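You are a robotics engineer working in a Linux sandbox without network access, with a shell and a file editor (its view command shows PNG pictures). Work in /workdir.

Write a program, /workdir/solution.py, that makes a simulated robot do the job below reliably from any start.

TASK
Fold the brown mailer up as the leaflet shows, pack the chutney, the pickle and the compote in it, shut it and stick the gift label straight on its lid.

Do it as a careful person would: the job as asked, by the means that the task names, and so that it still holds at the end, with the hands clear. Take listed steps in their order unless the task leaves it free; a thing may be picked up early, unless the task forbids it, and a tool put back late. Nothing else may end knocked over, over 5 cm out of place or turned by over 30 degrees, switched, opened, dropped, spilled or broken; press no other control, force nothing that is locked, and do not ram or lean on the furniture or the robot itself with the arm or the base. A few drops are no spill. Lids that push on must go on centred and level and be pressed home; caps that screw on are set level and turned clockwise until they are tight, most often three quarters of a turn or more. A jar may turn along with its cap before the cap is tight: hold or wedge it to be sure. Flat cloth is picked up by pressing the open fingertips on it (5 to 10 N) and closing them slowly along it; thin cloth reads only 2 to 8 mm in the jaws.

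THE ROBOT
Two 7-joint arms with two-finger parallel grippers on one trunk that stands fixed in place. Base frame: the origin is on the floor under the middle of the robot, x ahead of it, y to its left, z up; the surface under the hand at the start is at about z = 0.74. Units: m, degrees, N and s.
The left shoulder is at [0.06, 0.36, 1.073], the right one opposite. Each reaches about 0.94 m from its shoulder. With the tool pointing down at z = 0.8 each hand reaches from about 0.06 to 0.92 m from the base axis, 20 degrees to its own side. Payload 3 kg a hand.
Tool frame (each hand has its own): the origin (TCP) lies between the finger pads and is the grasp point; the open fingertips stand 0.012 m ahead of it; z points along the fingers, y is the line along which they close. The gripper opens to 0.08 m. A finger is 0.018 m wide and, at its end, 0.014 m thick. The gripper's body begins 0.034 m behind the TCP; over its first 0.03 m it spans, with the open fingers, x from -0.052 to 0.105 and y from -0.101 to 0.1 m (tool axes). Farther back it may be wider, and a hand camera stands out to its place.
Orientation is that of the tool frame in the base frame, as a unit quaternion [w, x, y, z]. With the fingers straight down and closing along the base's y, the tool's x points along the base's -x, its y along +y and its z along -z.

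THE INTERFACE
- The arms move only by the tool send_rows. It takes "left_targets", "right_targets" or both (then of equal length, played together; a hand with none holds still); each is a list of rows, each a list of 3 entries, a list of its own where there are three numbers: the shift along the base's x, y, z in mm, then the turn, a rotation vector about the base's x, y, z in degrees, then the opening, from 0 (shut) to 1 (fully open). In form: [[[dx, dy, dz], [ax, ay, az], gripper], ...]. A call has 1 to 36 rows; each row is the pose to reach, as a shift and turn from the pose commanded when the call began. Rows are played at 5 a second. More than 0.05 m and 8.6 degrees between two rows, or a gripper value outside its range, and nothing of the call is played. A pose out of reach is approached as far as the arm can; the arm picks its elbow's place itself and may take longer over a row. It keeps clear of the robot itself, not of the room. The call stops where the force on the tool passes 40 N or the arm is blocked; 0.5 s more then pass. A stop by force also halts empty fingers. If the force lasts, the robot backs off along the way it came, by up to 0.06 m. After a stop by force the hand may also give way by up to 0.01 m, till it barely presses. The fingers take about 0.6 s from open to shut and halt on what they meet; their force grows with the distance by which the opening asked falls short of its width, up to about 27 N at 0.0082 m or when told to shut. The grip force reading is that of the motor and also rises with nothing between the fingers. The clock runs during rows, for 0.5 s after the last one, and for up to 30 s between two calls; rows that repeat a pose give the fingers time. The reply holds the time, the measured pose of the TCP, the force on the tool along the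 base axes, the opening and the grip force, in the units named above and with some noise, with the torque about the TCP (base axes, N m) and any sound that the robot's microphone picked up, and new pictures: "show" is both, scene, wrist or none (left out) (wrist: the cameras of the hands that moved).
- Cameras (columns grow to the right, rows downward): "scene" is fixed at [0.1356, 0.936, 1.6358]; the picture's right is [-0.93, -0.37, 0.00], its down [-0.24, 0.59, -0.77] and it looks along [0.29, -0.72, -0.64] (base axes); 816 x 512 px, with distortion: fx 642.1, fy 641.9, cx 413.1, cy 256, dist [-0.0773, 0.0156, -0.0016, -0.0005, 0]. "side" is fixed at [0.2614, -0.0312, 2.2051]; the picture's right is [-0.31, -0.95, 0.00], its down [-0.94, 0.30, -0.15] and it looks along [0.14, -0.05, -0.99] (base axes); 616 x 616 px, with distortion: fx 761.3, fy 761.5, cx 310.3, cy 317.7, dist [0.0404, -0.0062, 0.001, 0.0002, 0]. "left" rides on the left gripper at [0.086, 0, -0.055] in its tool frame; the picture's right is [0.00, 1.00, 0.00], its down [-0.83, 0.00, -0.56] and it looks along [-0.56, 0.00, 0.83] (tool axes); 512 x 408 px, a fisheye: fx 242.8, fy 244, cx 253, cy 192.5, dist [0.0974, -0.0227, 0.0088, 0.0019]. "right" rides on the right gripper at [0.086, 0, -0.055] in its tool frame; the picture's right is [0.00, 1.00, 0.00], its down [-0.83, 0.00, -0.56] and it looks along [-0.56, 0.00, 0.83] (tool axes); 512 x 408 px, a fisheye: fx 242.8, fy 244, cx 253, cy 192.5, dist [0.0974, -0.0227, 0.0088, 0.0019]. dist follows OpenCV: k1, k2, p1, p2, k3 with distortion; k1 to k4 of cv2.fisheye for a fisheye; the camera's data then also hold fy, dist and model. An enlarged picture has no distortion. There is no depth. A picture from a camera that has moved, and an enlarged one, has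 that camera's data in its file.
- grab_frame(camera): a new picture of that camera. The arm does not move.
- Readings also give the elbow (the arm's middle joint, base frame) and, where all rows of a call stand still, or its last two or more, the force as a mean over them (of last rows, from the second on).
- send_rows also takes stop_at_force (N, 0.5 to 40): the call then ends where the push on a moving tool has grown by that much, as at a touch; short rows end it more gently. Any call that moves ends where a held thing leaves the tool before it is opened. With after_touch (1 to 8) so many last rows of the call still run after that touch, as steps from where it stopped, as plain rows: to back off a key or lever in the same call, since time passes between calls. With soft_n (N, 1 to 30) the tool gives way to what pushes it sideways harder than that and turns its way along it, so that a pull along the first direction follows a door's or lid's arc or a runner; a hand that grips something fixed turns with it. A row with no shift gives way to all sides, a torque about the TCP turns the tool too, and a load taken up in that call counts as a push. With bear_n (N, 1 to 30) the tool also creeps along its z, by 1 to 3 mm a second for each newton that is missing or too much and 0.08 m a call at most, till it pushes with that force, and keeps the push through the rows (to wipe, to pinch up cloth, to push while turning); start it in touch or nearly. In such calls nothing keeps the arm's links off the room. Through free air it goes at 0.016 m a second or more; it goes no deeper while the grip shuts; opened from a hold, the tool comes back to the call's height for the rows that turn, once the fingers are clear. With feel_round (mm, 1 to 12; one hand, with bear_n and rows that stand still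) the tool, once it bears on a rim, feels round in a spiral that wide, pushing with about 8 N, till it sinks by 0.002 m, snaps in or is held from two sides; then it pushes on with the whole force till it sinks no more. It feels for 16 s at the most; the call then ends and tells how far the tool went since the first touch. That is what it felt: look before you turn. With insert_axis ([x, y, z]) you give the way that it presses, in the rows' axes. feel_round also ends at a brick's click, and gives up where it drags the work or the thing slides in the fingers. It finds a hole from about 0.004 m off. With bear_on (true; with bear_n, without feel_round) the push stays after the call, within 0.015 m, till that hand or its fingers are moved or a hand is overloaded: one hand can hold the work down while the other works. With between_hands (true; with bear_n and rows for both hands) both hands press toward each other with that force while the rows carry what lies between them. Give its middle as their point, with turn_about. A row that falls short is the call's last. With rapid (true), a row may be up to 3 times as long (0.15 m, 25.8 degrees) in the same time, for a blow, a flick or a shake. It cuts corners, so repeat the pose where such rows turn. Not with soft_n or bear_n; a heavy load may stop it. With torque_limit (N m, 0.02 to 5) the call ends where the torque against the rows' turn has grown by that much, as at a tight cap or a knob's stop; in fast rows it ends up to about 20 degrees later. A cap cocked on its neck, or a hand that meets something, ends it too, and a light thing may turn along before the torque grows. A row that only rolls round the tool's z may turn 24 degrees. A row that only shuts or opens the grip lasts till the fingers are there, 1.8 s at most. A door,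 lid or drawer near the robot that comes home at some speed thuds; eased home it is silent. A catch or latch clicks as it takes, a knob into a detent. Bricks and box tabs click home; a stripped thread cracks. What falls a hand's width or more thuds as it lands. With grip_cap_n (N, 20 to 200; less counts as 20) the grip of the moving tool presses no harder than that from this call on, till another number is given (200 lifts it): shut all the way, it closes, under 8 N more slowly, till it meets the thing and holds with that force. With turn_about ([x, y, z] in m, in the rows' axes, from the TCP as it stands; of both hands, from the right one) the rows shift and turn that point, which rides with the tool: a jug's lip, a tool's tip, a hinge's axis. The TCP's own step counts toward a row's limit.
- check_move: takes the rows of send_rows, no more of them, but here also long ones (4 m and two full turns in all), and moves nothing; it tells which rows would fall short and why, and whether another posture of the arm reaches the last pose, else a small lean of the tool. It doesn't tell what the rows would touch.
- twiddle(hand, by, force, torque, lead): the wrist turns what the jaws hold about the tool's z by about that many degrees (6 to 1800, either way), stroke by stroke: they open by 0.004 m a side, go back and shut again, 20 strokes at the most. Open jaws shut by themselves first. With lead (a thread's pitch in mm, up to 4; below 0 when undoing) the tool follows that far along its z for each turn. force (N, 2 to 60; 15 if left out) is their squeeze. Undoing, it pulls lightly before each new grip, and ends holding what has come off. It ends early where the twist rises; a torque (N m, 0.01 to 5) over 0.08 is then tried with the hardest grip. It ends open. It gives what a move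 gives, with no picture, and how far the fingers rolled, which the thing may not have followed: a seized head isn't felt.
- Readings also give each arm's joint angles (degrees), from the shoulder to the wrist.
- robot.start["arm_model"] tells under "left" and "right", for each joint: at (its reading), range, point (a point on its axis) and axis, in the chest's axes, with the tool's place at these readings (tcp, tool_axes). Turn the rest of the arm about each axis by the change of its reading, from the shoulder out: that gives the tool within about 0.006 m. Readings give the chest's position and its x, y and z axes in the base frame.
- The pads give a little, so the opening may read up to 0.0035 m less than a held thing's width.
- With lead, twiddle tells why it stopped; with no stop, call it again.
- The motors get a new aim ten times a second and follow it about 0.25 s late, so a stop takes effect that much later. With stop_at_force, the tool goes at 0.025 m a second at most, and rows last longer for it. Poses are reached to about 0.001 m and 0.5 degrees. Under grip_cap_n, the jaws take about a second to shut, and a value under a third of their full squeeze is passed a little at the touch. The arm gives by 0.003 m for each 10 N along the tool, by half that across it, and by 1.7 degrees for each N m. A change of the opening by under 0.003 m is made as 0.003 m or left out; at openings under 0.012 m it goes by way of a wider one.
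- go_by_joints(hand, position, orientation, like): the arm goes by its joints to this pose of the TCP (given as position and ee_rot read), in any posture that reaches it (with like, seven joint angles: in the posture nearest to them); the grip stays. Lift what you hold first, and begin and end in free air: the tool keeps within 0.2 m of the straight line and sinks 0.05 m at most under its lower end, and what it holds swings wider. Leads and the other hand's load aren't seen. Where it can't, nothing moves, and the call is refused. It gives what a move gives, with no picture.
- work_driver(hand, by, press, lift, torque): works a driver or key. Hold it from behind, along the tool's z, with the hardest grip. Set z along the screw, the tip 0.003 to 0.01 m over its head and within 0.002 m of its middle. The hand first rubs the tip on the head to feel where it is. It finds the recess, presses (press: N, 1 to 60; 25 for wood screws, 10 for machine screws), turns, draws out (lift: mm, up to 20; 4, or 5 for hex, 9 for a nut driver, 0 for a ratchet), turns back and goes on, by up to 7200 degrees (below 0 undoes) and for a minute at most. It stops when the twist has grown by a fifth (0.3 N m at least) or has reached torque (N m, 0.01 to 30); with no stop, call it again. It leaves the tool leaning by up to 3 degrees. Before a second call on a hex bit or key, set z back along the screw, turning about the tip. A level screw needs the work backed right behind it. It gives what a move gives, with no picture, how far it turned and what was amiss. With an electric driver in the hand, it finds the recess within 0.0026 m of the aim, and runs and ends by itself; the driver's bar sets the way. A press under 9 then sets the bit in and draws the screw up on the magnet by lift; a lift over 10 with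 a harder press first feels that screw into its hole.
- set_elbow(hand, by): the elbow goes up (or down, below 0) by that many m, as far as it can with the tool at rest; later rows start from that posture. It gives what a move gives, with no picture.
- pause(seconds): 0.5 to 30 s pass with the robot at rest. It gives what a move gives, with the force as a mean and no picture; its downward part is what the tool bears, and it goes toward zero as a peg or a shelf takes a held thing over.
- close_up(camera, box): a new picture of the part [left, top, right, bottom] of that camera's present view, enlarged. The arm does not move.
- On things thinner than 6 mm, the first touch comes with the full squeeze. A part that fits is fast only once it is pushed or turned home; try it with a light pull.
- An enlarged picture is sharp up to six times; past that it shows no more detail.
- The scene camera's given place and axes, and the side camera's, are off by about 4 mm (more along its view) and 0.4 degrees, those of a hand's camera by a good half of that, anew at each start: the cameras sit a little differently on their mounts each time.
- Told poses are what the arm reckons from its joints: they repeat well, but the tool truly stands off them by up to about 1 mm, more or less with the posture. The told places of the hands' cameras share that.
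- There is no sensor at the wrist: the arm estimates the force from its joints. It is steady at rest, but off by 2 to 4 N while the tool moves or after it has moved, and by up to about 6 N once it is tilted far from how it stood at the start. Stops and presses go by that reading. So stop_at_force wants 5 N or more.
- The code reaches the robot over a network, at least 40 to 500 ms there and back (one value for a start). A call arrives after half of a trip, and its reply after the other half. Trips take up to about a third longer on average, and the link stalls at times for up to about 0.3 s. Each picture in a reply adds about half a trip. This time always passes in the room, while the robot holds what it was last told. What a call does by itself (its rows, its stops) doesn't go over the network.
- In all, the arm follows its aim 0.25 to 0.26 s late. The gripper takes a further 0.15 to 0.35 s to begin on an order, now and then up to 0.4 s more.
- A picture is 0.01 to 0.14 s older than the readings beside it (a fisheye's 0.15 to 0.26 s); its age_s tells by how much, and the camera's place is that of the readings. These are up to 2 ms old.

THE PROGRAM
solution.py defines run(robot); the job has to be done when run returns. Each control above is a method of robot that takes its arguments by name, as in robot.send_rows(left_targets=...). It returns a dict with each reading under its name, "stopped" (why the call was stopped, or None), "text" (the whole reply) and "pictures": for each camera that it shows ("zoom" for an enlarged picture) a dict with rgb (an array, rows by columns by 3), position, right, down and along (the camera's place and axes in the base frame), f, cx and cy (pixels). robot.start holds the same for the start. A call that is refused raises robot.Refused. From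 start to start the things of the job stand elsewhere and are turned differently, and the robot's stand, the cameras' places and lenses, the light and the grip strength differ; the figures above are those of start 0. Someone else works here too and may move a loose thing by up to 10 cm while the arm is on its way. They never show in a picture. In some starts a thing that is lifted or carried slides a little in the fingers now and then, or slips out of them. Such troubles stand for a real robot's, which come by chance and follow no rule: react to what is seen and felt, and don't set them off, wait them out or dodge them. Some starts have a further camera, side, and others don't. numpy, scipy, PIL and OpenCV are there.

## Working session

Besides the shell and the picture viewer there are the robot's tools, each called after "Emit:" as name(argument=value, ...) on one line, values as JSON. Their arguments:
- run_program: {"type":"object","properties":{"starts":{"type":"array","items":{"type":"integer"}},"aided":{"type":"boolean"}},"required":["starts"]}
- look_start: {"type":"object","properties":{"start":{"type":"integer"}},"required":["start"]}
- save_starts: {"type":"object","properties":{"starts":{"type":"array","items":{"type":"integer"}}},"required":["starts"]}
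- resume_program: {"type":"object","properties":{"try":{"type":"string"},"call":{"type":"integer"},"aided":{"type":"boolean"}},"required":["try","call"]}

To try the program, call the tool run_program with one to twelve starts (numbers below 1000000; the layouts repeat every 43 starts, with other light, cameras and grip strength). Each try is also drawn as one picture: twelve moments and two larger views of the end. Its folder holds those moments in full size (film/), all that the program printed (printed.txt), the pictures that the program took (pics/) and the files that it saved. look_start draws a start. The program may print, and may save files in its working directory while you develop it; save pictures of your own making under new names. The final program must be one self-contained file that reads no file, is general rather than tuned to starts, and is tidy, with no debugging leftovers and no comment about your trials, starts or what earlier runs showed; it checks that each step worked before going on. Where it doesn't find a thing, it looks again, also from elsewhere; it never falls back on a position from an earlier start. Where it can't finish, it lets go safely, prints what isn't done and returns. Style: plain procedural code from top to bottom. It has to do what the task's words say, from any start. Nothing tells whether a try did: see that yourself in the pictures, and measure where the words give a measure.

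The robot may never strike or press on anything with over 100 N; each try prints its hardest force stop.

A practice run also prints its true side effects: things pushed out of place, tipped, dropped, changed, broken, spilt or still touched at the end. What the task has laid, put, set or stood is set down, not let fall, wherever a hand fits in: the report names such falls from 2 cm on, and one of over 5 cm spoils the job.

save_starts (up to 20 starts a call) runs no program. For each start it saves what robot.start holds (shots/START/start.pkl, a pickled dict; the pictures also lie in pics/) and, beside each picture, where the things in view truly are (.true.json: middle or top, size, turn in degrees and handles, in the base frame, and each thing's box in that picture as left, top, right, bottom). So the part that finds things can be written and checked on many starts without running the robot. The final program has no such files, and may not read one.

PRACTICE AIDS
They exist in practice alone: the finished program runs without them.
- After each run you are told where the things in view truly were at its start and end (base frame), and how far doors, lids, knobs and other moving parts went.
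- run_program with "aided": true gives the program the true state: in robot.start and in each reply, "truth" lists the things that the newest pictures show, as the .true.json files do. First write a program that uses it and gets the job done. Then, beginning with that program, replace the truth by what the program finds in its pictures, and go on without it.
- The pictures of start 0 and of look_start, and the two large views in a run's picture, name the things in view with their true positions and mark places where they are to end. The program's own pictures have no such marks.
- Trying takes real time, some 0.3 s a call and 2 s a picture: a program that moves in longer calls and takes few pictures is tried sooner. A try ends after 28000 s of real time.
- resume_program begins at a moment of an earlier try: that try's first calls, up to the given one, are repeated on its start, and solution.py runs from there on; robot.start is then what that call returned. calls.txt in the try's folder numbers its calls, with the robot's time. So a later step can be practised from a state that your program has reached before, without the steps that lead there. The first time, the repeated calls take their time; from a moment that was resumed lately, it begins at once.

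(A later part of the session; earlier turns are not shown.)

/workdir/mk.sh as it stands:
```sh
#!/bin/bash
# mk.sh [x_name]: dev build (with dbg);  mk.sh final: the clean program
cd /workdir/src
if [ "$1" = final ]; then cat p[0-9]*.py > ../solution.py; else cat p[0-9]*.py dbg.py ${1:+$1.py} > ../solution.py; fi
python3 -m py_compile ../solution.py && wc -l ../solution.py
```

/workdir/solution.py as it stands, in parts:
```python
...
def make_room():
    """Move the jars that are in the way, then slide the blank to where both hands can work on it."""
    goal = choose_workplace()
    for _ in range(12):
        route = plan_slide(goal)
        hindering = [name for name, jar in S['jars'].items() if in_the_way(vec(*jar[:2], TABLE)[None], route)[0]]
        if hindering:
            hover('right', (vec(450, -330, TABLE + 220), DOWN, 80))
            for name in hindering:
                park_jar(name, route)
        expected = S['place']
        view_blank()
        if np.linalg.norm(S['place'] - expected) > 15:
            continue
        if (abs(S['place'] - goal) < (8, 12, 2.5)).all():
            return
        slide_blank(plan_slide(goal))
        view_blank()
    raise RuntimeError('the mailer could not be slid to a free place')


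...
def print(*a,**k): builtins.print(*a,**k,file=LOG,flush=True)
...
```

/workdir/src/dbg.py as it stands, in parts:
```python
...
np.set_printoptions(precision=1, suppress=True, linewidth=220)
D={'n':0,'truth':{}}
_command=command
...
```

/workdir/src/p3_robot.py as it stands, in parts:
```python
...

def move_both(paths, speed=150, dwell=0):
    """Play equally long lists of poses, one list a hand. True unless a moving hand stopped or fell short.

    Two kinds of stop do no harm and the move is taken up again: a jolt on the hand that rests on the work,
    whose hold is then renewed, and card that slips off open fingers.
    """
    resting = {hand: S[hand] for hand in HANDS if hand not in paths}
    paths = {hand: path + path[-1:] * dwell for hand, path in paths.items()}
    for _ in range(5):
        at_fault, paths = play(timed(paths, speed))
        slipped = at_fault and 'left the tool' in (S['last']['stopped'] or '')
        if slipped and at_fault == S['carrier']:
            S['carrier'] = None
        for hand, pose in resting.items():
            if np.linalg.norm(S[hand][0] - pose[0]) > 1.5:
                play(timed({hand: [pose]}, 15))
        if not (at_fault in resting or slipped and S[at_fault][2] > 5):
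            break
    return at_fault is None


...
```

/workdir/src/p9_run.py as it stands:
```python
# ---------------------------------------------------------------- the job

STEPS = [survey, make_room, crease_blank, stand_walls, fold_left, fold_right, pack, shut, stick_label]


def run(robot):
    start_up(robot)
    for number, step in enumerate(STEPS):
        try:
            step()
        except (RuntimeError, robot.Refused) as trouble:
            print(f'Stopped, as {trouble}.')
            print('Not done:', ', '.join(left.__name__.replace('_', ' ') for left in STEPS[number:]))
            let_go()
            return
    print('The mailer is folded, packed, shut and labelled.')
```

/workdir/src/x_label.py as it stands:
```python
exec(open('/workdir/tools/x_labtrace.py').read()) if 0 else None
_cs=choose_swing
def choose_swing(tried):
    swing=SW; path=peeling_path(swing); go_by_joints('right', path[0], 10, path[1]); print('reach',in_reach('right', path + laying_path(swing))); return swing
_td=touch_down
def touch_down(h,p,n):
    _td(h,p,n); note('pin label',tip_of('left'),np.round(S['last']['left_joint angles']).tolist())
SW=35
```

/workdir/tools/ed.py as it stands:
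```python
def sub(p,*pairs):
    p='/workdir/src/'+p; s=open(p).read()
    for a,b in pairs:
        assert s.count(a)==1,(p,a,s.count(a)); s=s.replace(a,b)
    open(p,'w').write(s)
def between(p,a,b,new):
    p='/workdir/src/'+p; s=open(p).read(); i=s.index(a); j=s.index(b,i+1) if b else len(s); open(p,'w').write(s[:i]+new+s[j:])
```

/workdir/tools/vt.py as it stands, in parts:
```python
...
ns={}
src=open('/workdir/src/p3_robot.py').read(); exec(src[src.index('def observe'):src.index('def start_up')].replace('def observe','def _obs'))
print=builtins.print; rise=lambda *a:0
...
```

```bash
cd /workdir && d=$(ls runs | tail -1); cut -c1-260 runs/$d/log.txt | sed 's/lr=90.*| F/F/'; sed -i 's/^SW=.*/SW=35/' src/x_label.py; ./mk.sh x_label
```

```text
== STAGE 8 stick_label after call 439
[447 910s] spot_label  | [-0.7 -0.1 -0.2] F [ 1. -0.  1.] [-0.  1.  0.] sw [-8, -19] gift[ 214. -378.   75.] yaw-29 z[74. 76.]
reach True
[454 924s] label_drift 0.5645261301938354 | [-0.7 -0.1 -0.1] F [ 0. -0.  1.] [-1.  0.  1.] sw [-8, 20] gift[ 214. -378.   75.] yaw-29 z[74. 76.]
[462 939s] label_drift nan | [-0.7 -0.1 -0.1] F [0. 0. 2.] [-1.  1.  1.] sw [-8, 22] gift[ 235. -391.  174.]t65 yaw-29 z[123. 226.]
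[462 939s] peel_label True | [-0.7 -0.1 -0.1] F [0. 0. 2.] [-1.  1.  1.] sw [-8, 22] gift[ 235. -391.  174.]t65 yaw-29 z[123. 226.]
[465 945s] observe ['left'] 416 0.97 | [-0.7 -0.3 -0.1] F [ 0. -0.  2.] [-0. -0.  1.] sw [-8, 13]
[470 960s] pin label [ 43.  -20.4  76.2] [-2.0, 42.0, 38.0, 107.0, -8.0, 57.0, -128.0] | [ 0.3 -0.   0. ] F [-2.  1. 16.] [ 1.  0. -1.] sw [24, 27] gift[  8. -20.  85.] yaw-1 z[ 71. 100.]
[474 971s] lay_label  | [0.3 0.2 0. ] F [1. 0. 1.] [0. 0. 1.] sw [3, -2] gift[  2. -21.  70.]t2 yaw-1 z[68. 72.]
[481 985s] observe ['left'] 306 0.99 | [ 0.1 -1.   0. ] F [-1.  0.  2.] [0. 2. 1.] sw [9, 18]
[483 987s] label_on_lid [  3.1 -20.3  -0.6] | [ 0.1 -1.   0. ] F [-0.  0.  2.] [-0.  2.  1.] sw [9, 18] gift[  2. -21.  70.]t2 yaw-1 z[68. 72.]
[500 1013s] press_label  | [-0.4 -0.8 -0.2] F [-1. -1.  1.] [0. 1. 0.] sw [5, 18] gift[  3. -20.  70.]t2 yaw-1 z[68. 72.]
[503 1016s] observe ['left'] 305 0.98 | [-0.2 -1.1 -0.2] F [-0. -0.  4.] [-0.  1. -0.] sw [9, 18]
[505 1018s] label_on_lid [  3.  -20.4  -0.6] | [-0.2 -1.1 -0.2] F [-0.  0.  3.] [-0.  1. -0.] sw [9, 18] gift[  3. -20.  70.]t2 yaw-1 z[68. 72.]
[507 1018s] end | [-0.2 -1.1 -0.2] F [-0.  0.  3.] [-0.  1. -0.] sw [9, 18]
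1751 ../solution.py
```

Emit:
resume_program(try="120_start251", call=439, aided=true)

```text
start 251: the program ran to its end; ended at 862 s after 68 calls; force stops 0; side effects: none; picture: runs/125_start251/film.png
truly, at the start (base frame, m): brown mailer middle [0.482, -0.032, 0.741], turned -115.0 degrees; chutney middle [0.46, 0.279, 0.762], turned 100.0 degrees; brown mailer inside top [0.486, -0.034, 0.743], turned -115.0 degrees; pickle middle [0.58, 0.298, 0.762], turned 52.0 degrees; compote middle [0.676, 0.214, 0.762], turned -153.0 degrees; gift label middle [0.678, -0.351, 0.815], turned -112.0 degrees; brown mailer right back ear middle [0.516, -0.197, 0.741], turned to 0.0 degrees (shut 90.0, open 0.0); brown mailer right outer wall middle [0.422, -0.162, 0.741], turned to 0.0 degrees (shut 90.0, open 0.0); brown mailer right wall top middle [0.406, -0.197, 0.741], turned to 0.0 degrees (shut 90.0, open 0.0); brown mailer right inner wall middle [0.391, -0.23, 0.741], turned to 0.0 degrees (shut 90.0, open 0.0); brown mailer right lid wing middle [0.614, -0.228, 0.741], turned to 0.0 degrees (shut 90.0, open 0.0); brown mailer back wall middle [0.574, -0.075, 0.741], turned to -0.0 degrees (shut 90.0, open 0.0); brown mailer right front ear middle [0.335, -0.113, 0.741], turned to -0.0 degrees (shut 90.0, open 0.0); brown mailer left front ear middle [0.448, 0.132, 0.741], turned to -0.0 degrees (shut 90.0, open 0.0); brown mailer left inner wall middle [0.573, 0.166, 0.741], turned to 0.0 degrees (shut 90.0, open 0.0); brown mailer lid middle [0.664, -0.116, 0.741], turned to -0.0 degrees (shut 90.0, open 0.0)
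truly, at the end (base frame, m): gift label middle [0.467, -0.004, 0.81], turned -89.0 degrees; brown mailer lid middle [0.465, 0.016, 0.808], turned to 91.5 degrees (shut 90.0, open 0.0); brown mailer back wall middle [0.531, 0.018, 0.776], turned to 90.6 degrees (shut 90.0, open 0.0); brown mailer right wall top middle [0.467, -0.089, 0.811], turned to 88.1 degrees (shut 90.0, open 0.0); brown mailer left wall top middle [0.462, 0.121, 0.811], turned to 86.6 degrees (shut 90.0, open 0.0); brown mailer right lid wing middle [0.468, -0.078, 0.782], turned to 96.1 degrees (shut 90.0, open 0.0); brown mailer left lid wing middle [0.463, 0.111, 0.782], turned to 93.6 degrees (shut 90.0, open 0.0); brown mailer tuck flap middle [0.401, 0.014, 0.775], turned to 88.1 degrees (shut 90.0, open 0.0); brown mailer front wall middle [0.398, 0.014, 0.776], turned to 89.4 degrees (shut 90.0, open 0.0); brown mailer right inner wall middle [0.467, -0.085, 0.777], turned to 91.3 degrees (shut 90.0, open 0.0); brown mailer left inner wall middle [0.462, 0.117, 0.777], turned to 92.8 degrees (shut 90.0, open 0.0); brown mailer right outer wall middle [0.467, -0.092, 0.776], turned to 89.6 degrees (shut 90.0, open 0.0); brown mailer left outer wall middle [0.462, 0.125, 0.776], turned to 89.6 degrees (shut 90.0, open 0.0); brown mailer right front ear middle [0.431, -0.09, 0.775], turned to 89.6 degrees (shut 90.0, open 0.0); brown mailer left front ear middle [0.425, 0.12, 0.775], turned to 89.6 degrees (shut 90.0, open 0.0); label feeder middle [0.702, -0.361, 0.777], turned -112.0 degrees
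truly, parts that move: brown mailer right back ear turns from 90 (shut) to 0 (open) degrees: 0 at the start, 0 to 0 on the way, 0 at the end; brown mailer right outer wall turns from 90 (shut) to 0 (open) degrees: 0 at the start, 0 to 89.6 on the way, 89.6 at the end; brown mailer right wall top turns from 90 (shut) to 0 (open) degrees: 0 at the start, 0 to 88.1 on the way, 88.1 at the end; brown mailer right inner wall turns from 90 (shut) to 0 (open) degrees: 0 at the start, 0 to 91.3 on the way, 91.3 at the end; brown mailer right lid wing turns from 90 (shut) to 0 (open) degrees: 0 at the start, 0 to 96.1 on the way, 96.1 at the end; brown mailer back wall turns from 90 (shut) to 0 (open) degrees: -0 at the start, -0 to 91.1 on the way, 90.6 at the end; brown mailer right front ear turns from 90 (shut) to 0 (open) degrees: -0 at the start, -0 to 89.6 on the way, 89.6 at the end; brown mailer left front ear turns from 90 (shut) to 0 (open) degrees: -0 at the start, -0 to 89.6 on the way, 89.6 at the end
resume (np.float64(0.0), '/workdir/runs/123_start251/stage8.pkl')
DONE
```

```bash
cd /workdir && d=$(ls runs | tail -1); cut -c1-260 runs/$d/log.txt | sed 's/lr=90.*| F/F/'
```

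```text
== STAGE 8 stick_label after call 439
[447 771s] spot_label  | [-0.5  0.3 -0.3] F [-1. -0.  1.] [-1. -0. -1.] sw [-6, -16] gift[ 204. -373.   75.] yaw-23 z[74. 76.]
reach True
[454 782s] label_drift 1.4050444950140162 | [-0.5  0.3 -0.3] F [ 0. -2.  1.] [-1.  2. -0.] sw [-6, -72] gift[ 204. -373.   75.] yaw-23 z[74. 76.]
[462 794s] label_drift nan | [-0.6  0.3 -0.2] F [ 0. -2.  0.] [-0.  3. -1.] sw [-6, -74] gift[ 228. -384.  175.]t65 yaw-22 z[124. 226.]
[462 794s] peel_label True | [-0.6  0.3 -0.2] F [ 0. -2.  0.] [-0.  3. -1.] sw [-6, -74] gift[ 228. -384.  175.]t65 yaw-22 z[124. 226.]
[465 799s] observe ['left'] 427 1.00 | [-0.1  0.5 -0.3] F [-1. -0.  0.] [-1.  3. -1.] sw [-6, -77]
[470 813s] pin label [ 42.5 -19.7  76. ] [-0.0, 42.0, 38.0, 106.0, -8.0, 58.0, -129.0] | [ 0.1  1.  -0.3] F [-5.  1. 12.] [ 1.  3. -3.] sw [24, -77] gift[  8. -21.  86.]t2 yaw-1 z[ 71. 102.]
[474 822s] lay_label  | [ 0.1  1.2 -0.4] F [ 1. -2.  0.] [-0.  3. -2.] sw [4, -71] gift[  2. -20.  71.]t1 yaw-1 z[70. 72.]
[481 835s] observe ['left'] 311 0.97 | [ 0.6 -0.  -0.3] F [ 1. -1.  0.] [-1. -0. -2.] sw [8, 18]
[483 836s] label_on_lid [  3.3 -20.2   0.1] | [ 0.6 -0.  -0.3] F [ 1. -1.  0.] [-1. -0. -2.] sw [8, 18] gift[  2. -20.  71.]t1 yaw-1 z[70. 72.]
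[500 857s] press_label  | [ 0.3  0.2 -0.1] F [ 1. -1. -1.] [ 0. -0. -1.] sw [4, 18] gift[  2. -20.  70.]t2 yaw-0 z[68. 72.]
[503 860s] observe ['left'] 300 0.97 | [ 0.5  0.2 -0.1] F [ 1. -1. -1.] [-1. -0. -1.] sw [8, 18]
[505 862s] label_on_lid [  3.  -19.7  -0.5] | [ 0.5  0.2 -0.1] F [ 1. -1. -1.] [-1. -0. -1.] sw [8, 18] gift[  2. -20.  70.]t2 yaw-0 z[68. 72.]
[507 862s] end | [ 0.5  0.2 -0.1] F [ 1. -1. -1.] [-1. -0. -1.] sw [8, 18]
```

```bash
cd /workdir && ./mk.sh >/dev/null; sed -n '/STAGE 7/,/STAGE 8/p' runs/120_start231/log.txt | cut -c1-200; echo; grep -A1 '^   fit' runs/120_start252/log.txt | cut -c1-170 | head -48
```

```text
== STAGE 7 shut after call 411
[415 770s] observe ('left', 'right') 364 0.90 | [1.4 0.7 0.4] lr=90/86 li=90/93 rr=90/87 rw=0/-3 | F [ 0. -0. -1.] [1. 2. 1.] sw [7, 3]
[419 782s] hold_tuck_flap True | [1.7 0.7 0.4] lr=90/86 li=90/93 rr=90/87 rw=0/-3 | F [ 1. -0.  8.] [-1. -0. -0.] sw [-9, 3]
[424 795s] clamp_wing right True | [ 0.2  0.7 -0. ] rr=90/87 rw=0/172 | F [3. 2. 6.] [-6. -6.  3.] sw [-9, 20]
[432 814s] clamp_wing left True | [-1.6 -2.3  0.4] lr=90/86 li=90/93 lw=0/172 rr=90/87 rw=0/172 | F [ 4.  7. -1.] [-5. -2. 13.] sw [17, 20]
[434 819s] release_wing left  | [-2.  -2.3  0.2] lr=90/86 lw=0/94 rr=90/87 ri=90/93 rw=0/172 | F [ 3.  1. -1.] [-4. -1. 12.] sw [12, 20]
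[440 835s] bend_tuck_flap True | [-2.3 -2.5 -0.4] T=0/113 lw=0/94 rr=90/87 ri=90/93 rw=0/172 | F [5. 1. 0.] [-5.  0. 10.] sw [41, 20]
[442 839s] release_wing right  | [-1.9 -2.6 -0. ] T=0/114 lr=90/86 lw=0/94 rr=90/87 ri=90/93 rw=0/104 | F [2. 4. 3.] [-3.  4.  2.] sw [41, 14]
  STOP 444 stopped in row 1 (left hand): the held thing left the tool; the commanded pose is now the measured o
  STOP 445 stopped in row 1 (left hand): the held thing left the tool; the commanded pose is now the measured o
  STOP 446 stopped in row 3 (left hand): the held thing left the tool; the commanded pose is now the measured o
  STOP 447 stopped in row 2 (left hand): the held thing left the tool; the commanded pose is now the measured o
  STOP 448 stopped in row 2 (left hand): the held thing left the tool; the commanded pose is now the measured o
  STOP 449 stopped in row 2 (left hand): the held thing left the tool; the commanded pose is now the measured o
  STOP 451 stopped in row 1 (left hand): the held thing left the tool; the commanded pose is now the measured o
[453 859s] straighten_wing  | [-2.4 -1.5 -1. ] T=0/112 lr=90/86 lw=0/94 rr=90/87 ri=90/93 rw=0/84 | F [ 1. -0.  3.] [-3.  3.  1.] sw [41, 8]
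  STOP 454 stopped in row 1 (left hand): the held thing left the tool; the commanded pose is now the measured o
[458 869s] lower_lid  | [11.7 -1.5  1.7] L=0/91 T=0/89 lr=90/86 lw=0/94 rr=90/87 ri=90/93 rw=0/89 | F [ 1. -0. -1.] [-1.  2.  1.] sw [16, 8]
[461 874s] observe ['left'] lid tuck 223 0.89 | [-0.1  1.3 -0.4] lr=90/86 li=90/93 lw=90/94 | F [-0. -1. -1.] [-1.  2.  1.] sw [0, 8]
== STAGE 8 stick_label after call 461

   fit 365 0.72 [472.6  87.5   1.9]
   fit 367 0.72 [472.6  87.5   1.9]
   fit 369 0.72 [472.9  87.4   2. ]
   fit 364 0.71 [472.6  87.5   1.9]
   fit 429 0.78 [472.5  88.1   1.9]
   fit 426 0.77 [472.5  88.2   1.9]
[213 367s] observe ('left', 'right') back 495 0.84 | [-0.2  1.9  0.1] B=16 F=42/40 li=24 ri=25 | F [ 0. -2. -1.] [-2. -2. 23.] sw [-21, 24]
--
   fit 339 0.76 [470.4  88.5   2.7]
   fit 344 0.77 [470.4  88.5   2.7]
   fit 341 0.76 [470.9  88.5   2.9]
   fit 339 0.76 [470.4  88.6   2.7]
   fit 353 0.76 [470.3  88.2   2.7]
   fit 355 0.76 [470.3  88.2   2.7]
[236 401s] observe ('left', 'right') back 420 0.81 | [0.1 2.  0.1] B=24 F=42/40 li=24 ri=25 | F [-1. -1. -1.] [-2. -2. 23.] sw [-27, 24]
--
   fit 114 0.77 [475.7  91.    5.5]
   fit 119 0.77 [475.8  90.6   5.4]
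   fit 6 0.02 [559.2  79.1 -21.2]
   fit 6 0.02 [559.3  78.9 -21.1]
[327 591s] observe ['right'] right outer 210 0.88 | [-0.9  0.3  0.2] F=90/87 ro=36 ri=57 | F [-1. -1. 11.] [ 0. -0. -1.] sw [1, 0]
--
   fit 193 0.79 [456.7  29.3  -1.6]
   fit 184 0.77 [455.9  29.4  -1.4]
   fit 194 0.79 [456.7  29.3  -1.6]
[480 897s] observe ['left'] lid tuck 282 0.95 | [-0.6  1.3  0.1] lr=90/86 li=90/93 lw=90/94 rr=90/86 | F [ 1. -1.  0.] [-3. -6. -6.] sw [-12, 5]
```

```bash
cd /workdir && cat > /tmp/e.py <<'E'
exec(open('tools/ed.py').read())
f='p3_robot.py' if 'def move_both' in open('src/p3_robot.py').read() else 'p0_base.py'
sub(f,("""    for _ in range(5):
        at_fault, paths""","""    for _ in range(12):
        at_fault, paths"""))
sub('p9_run.py',("except (RuntimeError, robot.Refused)","except (RuntimeError, ValueError, robot.Refused)"))
E
python3 /tmp/e.py; ./mk.sh final; python3 - <<'E'
import ast,re
src=open('/workdir/solution.py').read(); t=ast.parse(src)
names=[n.name for n in t.body if isinstance(n,ast.FunctionDef)]
for n in t.body:
    if isinstance(n,ast.Assign):
        for x in ast.walk(n.targets[0]):
            if isinstance(x,ast.Name): names.append(x.id)
print([n for n in names if len(re.findall(r'\b'+n+r'\b',src))<2])
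for f in ast.walk(t):
    if isinstance(f,ast.FunctionDef):
        used={x.id for x in ast.walk(f) if isinstance(x,ast.Name) and isinstance(x.ctx,ast.Load)}
        un=[a.arg for a in f.args.args if a.arg not in used]+[x.id for x in ast.walk(f) if isinstance(x,ast.Name) and isinstance(x.ctx,ast.Store) and x.id not in used and x.id!='_']
        if un: print(f.name,un)
print([i+1 for i,l in enumerate(src.split('\n')) if len(l)>120], len(src))
E
./mk.sh
```

```text
1619 ../solution.py
['JARS']
[] 73028
1743 ../solution.py
```

```bash
cd /workdir && sed -i "/^JARS = /d" src/p2b_things.py && sed -i "s/^D={'n':0,'truth':{}}/D={'n':0,'truth':{}}; JARS=('chutney','pickle','compote')/" src/dbg.py && ./mk.sh && rm -rf src_bak15 && cp -r src src_bak15
```

```text
1742 ../solution.py
```

Emit:
run_program(starts=[258,259,261,262,263,265,266,275,278,281,283,298], aided=true)

```text
start 258: the program ran to its end; ended at 918 s after 505 calls; force stops 0; side effects: none; picture: runs/126_start258/film.png
truly, at the start (base frame, m): brown mailer middle [0.431, -0.148, 0.741], turned -110.0 degrees; chutney middle [0.441, 0.29, 0.762], turned -128.0 degrees; brown mailer inside top [0.435, -0.149, 0.743], turned -110.0 degrees; pickle middle [0.624, 0.074, 0.762], turned 168.0 degrees; compote middle [0.386, 0.162, 0.762], turned -153.0 degrees; gift label middle [0.458, -0.481, 0.815], turned -94.0 degrees; brown mailer left inner wall middle [0.506, 0.057, 0.741], turned to 0.0 degrees (shut 90.0, open 0.0); brown mailer right back ear middle [0.478, -0.309, 0.741], turned to 0.0 degrees (shut 90.0, open 0.0); brown mailer right lid wing middle [0.577, -0.333, 0.741], turned to 0.0 degrees (shut 90.0, open 0.0); brown mailer back wall middle [0.526,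 -0.183, 0.741], turned to -0.0 degrees (shut 90.0, open 0.0); brown mailer lid middle [0.619, -0.217, 0.741], turned to -0.0 degrees (shut 90.0, open 0.0); label feeder middle [0.484, -0.483, 0.777], turned -94.0 degrees; brown mailer left wall top middle [0.493, 0.022, 0.741], turned to 0.0 degrees (shut 90.0, open 0.0); brown mailer right outer wall middle [0.381, -0.282, 0.741], turned to 0.0 degrees (shut 90.0, open 0.0); brown mailer right wall top middle [0.368, -0.317, 0.741], turned to 0.0 degrees (shut 90.0, open 0.0); brown mailer right inner wall middle [0.355, -0.352, 0.741], turned to 0.0 degrees (shut 90.0, open 0.0)
truly, at the end (base frame, m): gift label middle [0.466, 0.002, 0.81], turned -87.0 degrees; brown mailer lid middle [0.462, 0.024, 0.808], turned to 91.5 degrees (shut 90.0, open 0.0); brown mailer back wall middle [0.527, 0.027, 0.776], turned to 90.6 degrees (shut 90.0, open 0.0); brown mailer right wall top middle [0.467, -0.082, 0.811], turned to 87.7 degrees (shut 90.0, open 0.0); brown mailer left wall top middle [0.456, 0.129, 0.811], turned to 86.0 degrees (shut 90.0, open 0.0); brown mailer left lid wing middle [0.457, 0.119, 0.782], turned to 94.0 degrees (shut 90.0, open 0.0); brown mailer right lid wing middle [0.468, -0.074, 0.782], turned to 89.2 degrees (shut 90.0, open 0.0); brown mailer tuck flap middle [0.398, 0.02, 0.775], turned to 88.1 degrees (shut 90.0, open 0.0); brown mailer front wall middle [0.395, 0.02, 0.776], turned to 89.4 degrees (shut 90.0, open 0.0); brown mailer right inner wall middle [0.467, -0.078, 0.777], turned to 91.7 degrees (shut 90.0, open 0.0); brown mailer left inner wall middle [0.456, 0.125, 0.777], turned to 93.4 degrees (shut 90.0, open 0.0); brown mailer right outer wall middle [0.467, -0.085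, 0.776], turned to 89.6 degrees (shut 90.0, open 0.0); brown mailer left outer wall middle [0.455, 0.132, 0.776], turned to 89.6 degrees (shut 90.0, open 0.0); brown mailer right front ear middle [0.431, -0.083, 0.775], turned to 89.6 degrees (shut 90.0, open 0.0); brown mailer left front ear middle [0.419, 0.126, 0.775], turned to 89.6 degrees (shut 90.0, open 0.0); label feeder middle [0.484, -0.483, 0.777], turned -94.0 degrees
truly, parts that move: brown mailer left inner wall turns from 90 (shut) to 0 (open) degrees: 0 at the start, 0 to 140.2 on the way, 93.4 at the end; brown mailer right back ear turns from 90 (shut) to 0 (open) degrees: 0 at the start, 0 to 172 on the way, 89.6 at the end; brown mailer right lid wing turns from 90 (shut) to 0 (open) degrees: 0 at the start, -10.8 to 172 on the way, 89.2 at the end; brown mailer back wall turns from 90 (shut) to 0 (open) degrees: -0 at the start, -0 to 91.1 on the way, 90.6 at the end; brown mailer lid turns from 90 (shut) to 0 (open) degrees: -0 at the start, -0.7 to 91.5 on the way, 91.5 at the end; brown mailer left wall top turns from 90 (shut) to 0 (open) degrees: 0 at the start, -0.2 to 88.6 on the way, 86 at the end; brown mailer right outer wall turns from 90 (shut) to 0 (open) degrees: 0 at the start, 0 to 90.4 on the way, 89.6 at the end; brown mailer right wall top turns from 90 (shut) to 0 (open) degrees: 0 at the start, -0.2 to 89 on the way, 87.7 at the end
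DONE

start 259: the program ran to its end; ended at 902 s after 543 calls; force stops 0; side effects: none; picture: runs/126_start259/film.png
truly, at the start (base frame, m): brown mailer middle [0.453, -0.102, 0.741], turned -84.0 degrees; chutney middle [0.616, 0.124, 0.762], turned 13.0 degrees; brown mailer inside top [0.457, -0.101, 0.743], turned -84.0 degrees; pickle middle [0.603, 0.241, 0.762], turned -97.0 degrees; compote middle [0.764, 0.135, 0.762], turned 125.0 degrees; gift label middle [0.705, -0.357, 0.815], turned -72.0 degrees; brown mailer right outer wall middle [0.467, -0.244, 0.741], turned to 0.0 degrees (shut 90.0, open 0.0); brown mailer right wall top middle [0.471, -0.282, 0.741], turned to 0.0 degrees (shut 90.0, open 0.0); brown mailer right inner wall middle [0.475, -0.319, 0.741], turned to 0.0 degrees (shut 90.0, open 0.0); brown mailer right back ear middle [0.566, -0.226, 0.741], turned to 0.0 degrees (shut 90.0, open 0.0); brown mailer right front ear middle [0.367, -0.246, 0.741], turned to -0.0 degrees (shut 90.0, open 0.0); brown mailer left inner wall middle [0.431, 0.115, 0.741], turned to 0.0 degrees (shut 90.0, open 0.0); brown mailer left wall top middle [0.435, 0.078, 0.741], turned to 0.0 degrees (shut 90.0, open 0.0); brown mailer back wall middle [0.554, -0.092, 0.741], turned to -0.0 degrees (shut 90.0, open 0.0); brown mailer front wall middle [0.353, -0.112, 0.741], turned to 0.0 degrees (shut 90.0, open 0.0); brown mailer left outer wall middle [0.439, 0.041, 0.741], turned to 0.0 degrees (shut 90.0, open 0.0)
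truly, at the end (base frame, m): gift label middle [0.471, 0.011, 0.81], turned -86.0 degrees; brown mailer lid middle [0.468, 0.031, 0.808], turned to 91.5 degrees (shut 90.0, open 0.0); brown mailer back wall middle [0.533, 0.036, 0.776], turned to 90.6 degrees (shut 90.0, open 0.0); brown mailer left wall top middle [0.46, 0.136, 0.811], turned to 87.4 degrees (shut 90.0, open 0.0); brown mailer right wall top middle [0.474, -0.074, 0.811], turned to 87.6 degrees (shut 90.0, open 0.0); brown mailer right lid wing middle [0.474, -0.061, 0.783], turned to 100.9 degrees (shut 90.0, open 0.0); brown mailer left lid wing middle [0.461, 0.126, 0.782], turned to 93.9 degrees (shut 90.0, open 0.0); brown mailer tuck flap middle [0.404, 0.027, 0.775], turned to 88.1 degrees (shut 90.0, open 0.0); brown mailer front wall middle [0.4, 0.026, 0.776], turned to 89.4 degrees (shut 90.0, open 0.0); brown mailer left inner wall middle [0.46, 0.132, 0.777], turned to 92.0 degrees (shut 90.0, open 0.0); brown mailer right inner wall middle [0.474, -0.07, 0.777], turned to 91.8 degrees (shut 90.0, open 0.0); brown mailer left outer wall middle [0.46, 0.139, 0.776], turned to 89.6 degrees (shut 90.0, open 0.0); brown mailer right outer wall middle [0.475, -0.077, 0.776], turned to 89.6 degrees (shut 90.0, open 0.0); brown mailer left front ear middle [0.423, 0.133, 0.775], turned to 89.6 degrees (shut 90.0, open 0.0); brown mailer right front ear middle [0.438, -0.076, 0.775], turned to 89.6 degrees (shut 90.0, open 0.0); label feeder middle [0.729, -0.349, 0.777], turned -72.0 degrees
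truly, parts that move: brown mailer right outer wall turns from 90 (shut) to 0 (open) degrees: 0 at the start, 0 to 90.4 on the way, 89.6 at the end; brown mailer right wall top turns from 90 (shut) to 0 (open) degrees: 0 at the start, -0.3 to 88.9 on the way, 87.6 at the end; brown mailer right inner wall turns from 90 (shut) to 0 (open) degrees: 0 at the start, 0 to 139.6 on the way, 91.8 at the end; brown mailer right back ear turns from 90 (shut) to 0 (open) degrees: 0 at the start, 0 to 172 on the way, 89.6 at the end; brown mailer right front ear turns from 90 (shut) to 0 (open) degrees: -0 at the start, -0 to 172 on the way, 89.6 at the end; brown mailer left inner wall turns from 90 (shut) to 0 (open) degrees: 0 at the start, 0 to 140.7 on the way, 92 at the end; brown mailer left wall top turns from 90 (shut) to 0 (open) degrees: 0 at the start, -0.3 to 88.9 on the way, 87.4 at the end; brown mailer back wall turns from 90 (shut) to 0 (open) degrees: -0 at the start, -0 to 92 on the way, 90.6 at the end
DONE

start 261: the program ran to its end; ended at 940 s after 545 calls; force stops 3, the hardest at 40 N; side effects: none; picture: runs/126_start261/film.png
truly, at the start (base frame, m): brown mailer middle [0.506, -0.067, 0.741], turned -56.0 degrees; chutney middle [0.628, 0.22, 0.762], turned -14.0 degrees; brown mailer inside top [0.51, -0.065, 0.743], turned -56.0 degrees; pickle middle [0.466, 0.347, 0.762], turned 111.0 degrees; compote middle [0.797, 0.183, 0.762], turned -123.0 degrees; gift label middle [0.698, -0.33, 0.815], turned -81.0 degrees; label feeder middle [0.723, -0.327, 0.777], turned -81.0 degrees; brown mailer right inner wall middle [0.629, -0.248, 0.741], turned to 0.0 degrees (shut 90.0, open 0.0); brown mailer right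 wall top middle [0.608, -0.217, 0.741], turned to 0.0 degrees (shut 90.0, open 0.0); brown mailer right outer wall middle [0.587, -0.186, 0.741], turned to 0.0 degrees (shut 90.0, open 0.0); brown mailer right back ear middle [0.665, -0.123, 0.741], turned to 0.0 degrees (shut 90.0, open 0.0); brown mailer right front ear middle [0.5, -0.235, 0.741], turned to -0.0 degrees (shut 90.0, open 0.0); brown mailer left lid wing middle [0.604, 0.148, 0.741], turned to 0.0 degrees (shut 90.0, open 0.0); brown mailer right lid wing middle [0.742, -0.056, 0.741], turned to 0.0 degrees (shut 90.0, open 0.0); brown mailer left back ear middle [0.513, 0.101, 0.741], turned to 0.0 degrees (shut 90.0, open 0.0); brown mailer back wall middle [0.59, -0.01, 0.741], turned to -0.0 degrees (shut 90.0, open 0.0)
truly, at the end (base frame, m): gift label middle [0.466, 0.003, 0.81], turned -91.0 degrees; brown mailer lid middle [0.463, 0.021, 0.808], turned to 91.5 degrees (shut 90.0, open 0.0); brown mailer back wall middle [0.529, 0.021, 0.776], turned to 90.6 degrees (shut 90.0, open 0.0); brown mailer right wall top middle [0.462, -0.084, 0.811], turned to 85.9 degrees (shut 90.0, open 0.0); brown mailer left wall top middle [0.463, 0.127, 0.811], turned to 86.7 degrees (shut 90.0, open 0.0); brown mailer left lid wing middle [0.464, 0.117, 0.782], turned to 93.9 degrees (shut 90.0, open 0.0); brown mailer right lid wing middle [0.463, -0.076, 0.782], turned to 89.2 degrees (shut 90.0, open 0.0); brown mailer tuck flap middle [0.399, 0.022, 0.775], turned to 88.1 degrees (shut 90.0, open 0.0); brown mailer front wall middle [0.396, 0.022, 0.776], turned to 89.4 degrees (shut 90.0, open 0.0); brown mailer right inner wall middle [0.462, -0.08, 0.777], turned to 93.5 degrees (shut 90.0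, open 0.0); brown mailer left inner wall middle [0.463, 0.123, 0.777], turned to 92.7 degrees (shut 90.0, open 0.0); brown mailer right outer wall middle [0.462, -0.087, 0.776], turned to 89.6 degrees (shut 90.0, open 0.0); brown mailer left outer wall middle [0.463, 0.13, 0.776], turned to 89.6 degrees (shut 90.0, open 0.0); brown mailer right front ear middle [0.425, -0.084, 0.775], turned to 89.6 degrees (shut 90.0, open 0.0); brown mailer left front ear middle [0.426, 0.127, 0.775], turned to 89.6 degrees (shut 90.0, open 0.0); label feeder middle [0.723, -0.327, 0.777], turned -81.0 degrees
truly, parts that move: brown mailer right inner wall turns from 90 (shut) to 0 (open) degrees: 0 at the start, 0 to 140.1 on the way, 93.5 at the end; brown mailer right wall top turns from 90 (shut) to 0 (open) degrees: 0 at the start, -0.3 to 88.8 on the way, 85.9 at the end; brown mailer right outer wall turns from 90 (shut) to 0 (open) degrees: 0 at the start, 0 to 90.4 on the way, 89.6 at the end; brown mailer right back ear turns from 90 (shut) to 0 (open) degrees: 0 at the start, 0 to 172 on the way, 89.6 at the end; brown mailer right front ear turns from 90 (shut) to 0 (open) degrees: -0 at the start, -0 to 172 on the way, 89.6 at the end; brown mailer left lid wing turns from 90 (shut) to 0 (open) degrees: 0 at the start, -2.9 to 172 on the way, 93.9 at the end; brown mailer right lid wing turns from 90 (shut) to 0 (open) degrees: 0 at the start, -0.4 to 172 on the way, 89.2 at the end; brown mailer left back ear turns from 90 (shut) to 0 (open) degrees: 0 at the start, 0 to 172 on the way, 89.6 at the end
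DONE

start 262: the program ran to its end; ended at 908 s after 548 calls; force stops 0; side effects: none; picture: runs/126_start262/film.png
truly, at the start (base frame, m): brown mailer middle [0.453, -0.19, 0.741], turned -69.0 degrees; chutney middle [0.414, 0.269, 0.762], turned 12.0 degrees; brown mailer inside top [0.457, -0.188, 0.743], turned -69.0 degrees; pickle middle [0.596, 0.181, 0.762], turned -105.0 degrees; compote middle [0.581, 0.092, 0.762], turned -99.0 degrees; gift label middle [0.663, -0.473, 0.815], turned -57.0 degrees; brown mailer left lid wing middle [0.596, -0.002, 0.741], turned to 0.0 degrees (shut 90.0, open 0.0); brown mailer left back ear middle [0.497, -0.028, 0.741], turned to 0.0 degrees (shut 90.0, open 0.0); brown mailer right front ear middle [0.409, -0.352, 0.741], turned to -0.0 degrees (shut 90.0, open 0.0); brown mailer right outer wall middle [0.505, -0.323, 0.741], turned to 0.0 degrees (shut 90.0, open 0.0); brown mailer left inner wall middle [0.374, 0.014, 0.741], turned to 0.0 degrees (shut 90.0, open 0.0); brown mailer right wall top middle [0.519, -0.358, 0.741], turned to 0.0 degrees (shut 90.0, open 0.0); brown mailer left wall top middle [0.387, -0.021, 0.741], turned to 0.0 degrees (shut 90.0, open 0.0); brown mailer front wall middle [0.359, -0.226, 0.741], turned to 0.0 degrees (shut 90.0, open 0.0); brown mailer right inner wall middle [0.532, -0.393, 0.741], turned to 0.0 degrees (shut 90.0, open 0.0); brown mailer left outer wall middle [0.401, -0.056, 0.741], turned to 0.0 degrees (shut 90.0, open 0.0)
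truly, at the end (base frame, m): gift label middle [0.466, -0.023, 0.81], turned -89.0 degrees; brown mailer lid middle [0.464, -0.005, 0.808], turned to 91.5 degrees (shut 90.0, open 0.0); brown mailer back wall middle [0.53, -0.004, 0.776], turned to 90.6 degrees (shut 90.0, open 0.0); brown mailer right wall top middle [0.465, -0.11, 0.811], turned to 86.6 degrees (shut 90.0, open 0.0); brown mailer left wall top middle [0.462, 0.101, 0.811], turned to 87.4 degrees (shut 90.0, open 0.0); brown mailer left lid wing middle [0.463, 0.091, 0.782], turned to 92.3 degrees (shut 90.0, open 0.0); brown mailer right lid wing middle [0.465, -0.102, 0.782], turned to 89.2 degrees (shut 90.0, open 0.0); brown mailer tuck flap middle [0.4, -0.005, 0.775], turned to 88.1 degrees (shut 90.0, open 0.0); brown mailer front wall middle [0.397, -0.005, 0.776], turned to 89.4 degrees (shut 90.0, open 0.0); brown mailer right inner wall middle [0.465, -0.106, 0.777], turned to 92.8 degrees (shut 90.0, open 0.0); brown mailer left inner wall middle [0.462, 0.097, 0.777], turned to 92.0 degrees (shut 90.0, open 0.0); brown mailer right outer wall middle [0.465, -0.113, 0.776], turned to 89.6 degrees (shut 90.0, open 0.0); brown mailer left outer wall middle [0.462, 0.104, 0.776], turned to 89.6 degrees (shut 90.0, open 0.0); brown mailer right front ear middle [0.428, -0.11, 0.775], turned to 89.6 degrees (shut 90.0, open 0.0); brown mailer left front ear middle [0.426, 0.1, 0.775], turned to 89.6 degrees (shut 90.0, open 0.0); label feeder middle [0.685, -0.459, 0.777], turned -57.0 degrees
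truly, parts that move: brown mailer left lid wing turns from 90 (shut) to 0 (open) degrees: 0 at the start, -2.2 to 172 on the way, 92.3 at the end; brown mailer left back ear turns from 90 (shut) to 0 (open) degrees: 0 at the start, 0 to 172 on the way, 89.6 at the end; brown mailer right front ear turns from 90 (shut) to 0 (open) degrees: -0 at the start, -0 to 172 on the way, 89.6 at the end; brown mailer right outer wall turns from 90 (shut) to 0 (open) degrees: 0 at the start, 0 to 90.4 on the way, 89.6 at the end; brown mailer left inner wall turns from 90 (shut) to 0 (open) degrees: 0 at the start, 0 to 140 on the way, 92 at the end; brown mailer right wall top turns from 90 (shut) to 0 (open) degrees: 0 at the start, -0.2 to 89.2 on the way, 86.6 at the end; brown mailer left wall top turns from 90 (shut) to 0 (open) degrees: 0 at the start, -0.4 to 89.4 on the way, 87.4 at the end; brown mailer front wall turns from 90 (shut) to 0 (open) degrees: 0 at the start, 0 to 90.4 on the way, 89.4 at the end
DONE

start 263: the program ran to its end; ended at 654 s after 411 calls; force stops 0; side effects: gift jar was dropped, not set down; chutney was let fall 7 cm into its place; picture: runs/126_start263/film.png
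truly, at the start (base frame, m): brown mailer middle [0.416, -0.031, 0.741], turned -98.0 degrees; chutney middle [0.6, 0.178, 0.762], turned -58.0 degrees; brown mailer inside top [0.419, -0.032, 0.743], turned -98.0 degrees; pickle middle [0.714, 0.156, 0.762], turned 87.0 degrees; compote middle [0.379, 0.396, 0.762], turned -85.0 degrees; gift label middle [0.602, -0.409, 0.815], turned -122.0 degrees; brown mailer right lid wing middle [0.599, -0.179, 0.741], turned to 0.0 degrees (shut 90.0, open 0.0); brown mailer right back ear middle [0.497, -0.178, 0.741], turned to 0.0 degrees (shut 90.0, open 0.0); brown mailer lid middle [0.614, -0.057, 0.741], turned to -0.0 degrees (shut 90.0, open 0.0); brown mailer back wall middle [0.516, -0.044, 0.741], turned to -0.0 degrees (shut 90.0, open 0.0); brown mailer tuck flap middle [0.709, -0.07, 0.741], turned to -0.0 degrees (shut 90.0, open 0.0); brown mailer right outer wall middle [0.397, -0.173, 0.741], turned to 0.0 degrees (shut 90.0, open 0.0); brown mailer right wall top middle [0.392, -0.21, 0.741], turned to 0.0 degrees (shut 90.0, open 0.0); brown mailer right inner wall middle [0.387, -0.247, 0.741], turned to 0.0 degrees (shut 90.0, open 0.0); brown mailer left inner wall middle [0.444, 0.185, 0.741], turned to 0.0 degrees (shut 90.0, open 0.0); label feeder middle [0.625, -0.423, 0.777], turned -122.0 degrees
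truly, at the end (base frame, m): brown mailer middle [0.476, 0.031, 0.741], turned -96.0 degrees; chutney middle [0.441, 0.17, 0.766], turned 0.0 degrees; brown mailer inside top [0.48, 0.031, 0.743], turned -96.0 degrees; pickle middle [0.625, 0.49, 0.762], turned 102.0 degrees; compote middle [0.61, 0.4, 0.762], turned -84.0 degrees; gift label middle [0.602, -0.409, 0.815], turned -122.0 degrees; brown mailer tuck flap middle [0.546, 0.024, 0.971], turned to -0.0 degrees (shut 90.0, open 0.0); brown mailer lid middle [0.544, 0.024, 0.875], turned to -0.4 degrees (shut 90.0, open 0.0); brown mailer left lid wing middle [0.557, 0.147, 0.877], turned to -1.3 degrees (shut 90.0, open 0.0); brown mailer left wall top middle [0.486, 0.136, 0.811], turned to 88.4 degrees (shut 90.0, open 0.0); brown mailer right lid wing middle [0.534, -0.098, 0.877], turned to -2.7 degrees (shut 90.0, open 0.0); brown mailer left inner wall middle [0.486, 0.132, 0.777], turned to 91.0 degrees (shut 90.0, open 0.0); brown mailer front wall middle [0.41, 0.037, 0.776], turned to 89.4 degrees (shut 90.0, open 0.0); brown mailer left front ear middle [0.45, 0.139, 0.775], turned to 89.6 degrees (shut 90.0, open 0.0); brown mailer left outer wall middle [0.487, 0.139, 0.776], turned to 89.6 degrees (shut 90.0, open 0.0); brown mailer right wall top middle [0.466, -0.074, 0.811], turned to 86.2 degrees (shut 90.0, open 0.0)
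truly, parts that move: brown mailer right lid wing turns from 90 (shut) to 0 (open) degrees: 0 at the start, -5.3 to 0.5 on the way, -2.7 at the end; brown mailer right back ear turns from 90 (shut) to 0 (open) degrees: 0 at the start, 0 to 172 on the way, 89.6 at the end; brown mailer lid turns from 90 (shut) to 0 (open) degrees: -0 at the start, -0.8 to -0 on the way, -0.4 at the end; brown mailer back wall turns from 90 (shut) to 0 (open) degrees: -0 at the start, -0 to 91.7 on the way, 89.5 at the end; brown mailer tuck flap turns from 90 (shut) to 0 (open) degrees: -0 at the start, -0 to -0 on the way, -0 at the end; brown mailer right outer wall turns from 90 (shut) to 0 (open) degrees: 0 at the start, 0 to 90.4 on the way, 89.6 at the end; brown mailer right wall top turns from 90 (shut) to 0 (open) degrees: 0 at the start, -0.3 to 88.7 on the way, 86.2 at the end; brown mailer right inner wall turns from 90 (shut) to 0 (open) degrees: 0 at the start, 0 to 139.5 on the way, 93.2 at the end
FAILED in pack RuntimeError('the chutney could not be picked up')

start 265: the program ran to its end; ended at 1003 s after 539 calls; force stops 0; side effects: none; picture: runs/126_start265/film.png
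truly, at the start (base frame, m): brown mailer middle [0.427, -0.15, 0.741], turned -69.0 degrees; chutney middle [0.427, 0.172, 0.762], turned -150.0 degrees; brown mailer inside top [0.43, -0.149, 0.743], turned -69.0 degrees; pickle middle [0.774, 0.03, 0.762], turned 97.0 degrees; compote middle [0.381, 0.291, 0.762], turned -147.0 degrees; gift label middle [0.484, -0.5, 0.815], turned -71.0 degrees; brown mailer right outer wall middle [0.477, -0.284, 0.741], turned to 0.0 degrees (shut 90.0, open 0.0); brown mailer right wall top middle [0.491, -0.319, 0.741], turned to 0.0 degrees (shut 90.0, open 0.0); brown mailer right back ear middle [0.568, -0.241, 0.741], turned to 0.0 degrees (shut 90.0, open 0.0); brown mailer right inner wall middle [0.504, -0.354, 0.741], turned to 0.0 degrees (shut 90.0, open 0.0); brown mailer right front ear middle [0.381, -0.312, 0.741], turned to -0.0 degrees (shut 90.0, open 0.0); brown mailer back wall middle [0.521, -0.114, 0.741], turned to -0.0 degrees (shut 90.0, open 0.0); brown mailer front wall middle [0.332, -0.186, 0.741], turned to 0.0 degrees (shut 90.0, open 0.0); brown mailer right lid wing middle [0.659, -0.193, 0.741], turned to 0.0 degrees (shut 90.0, open 0.0); brown mailer left lid wing middle [0.571, 0.037, 0.741], turned to 0.0 degrees (shut 90.0, open 0.0); label feeder middle [0.508, -0.491, 0.777], turned -71.0 degrees
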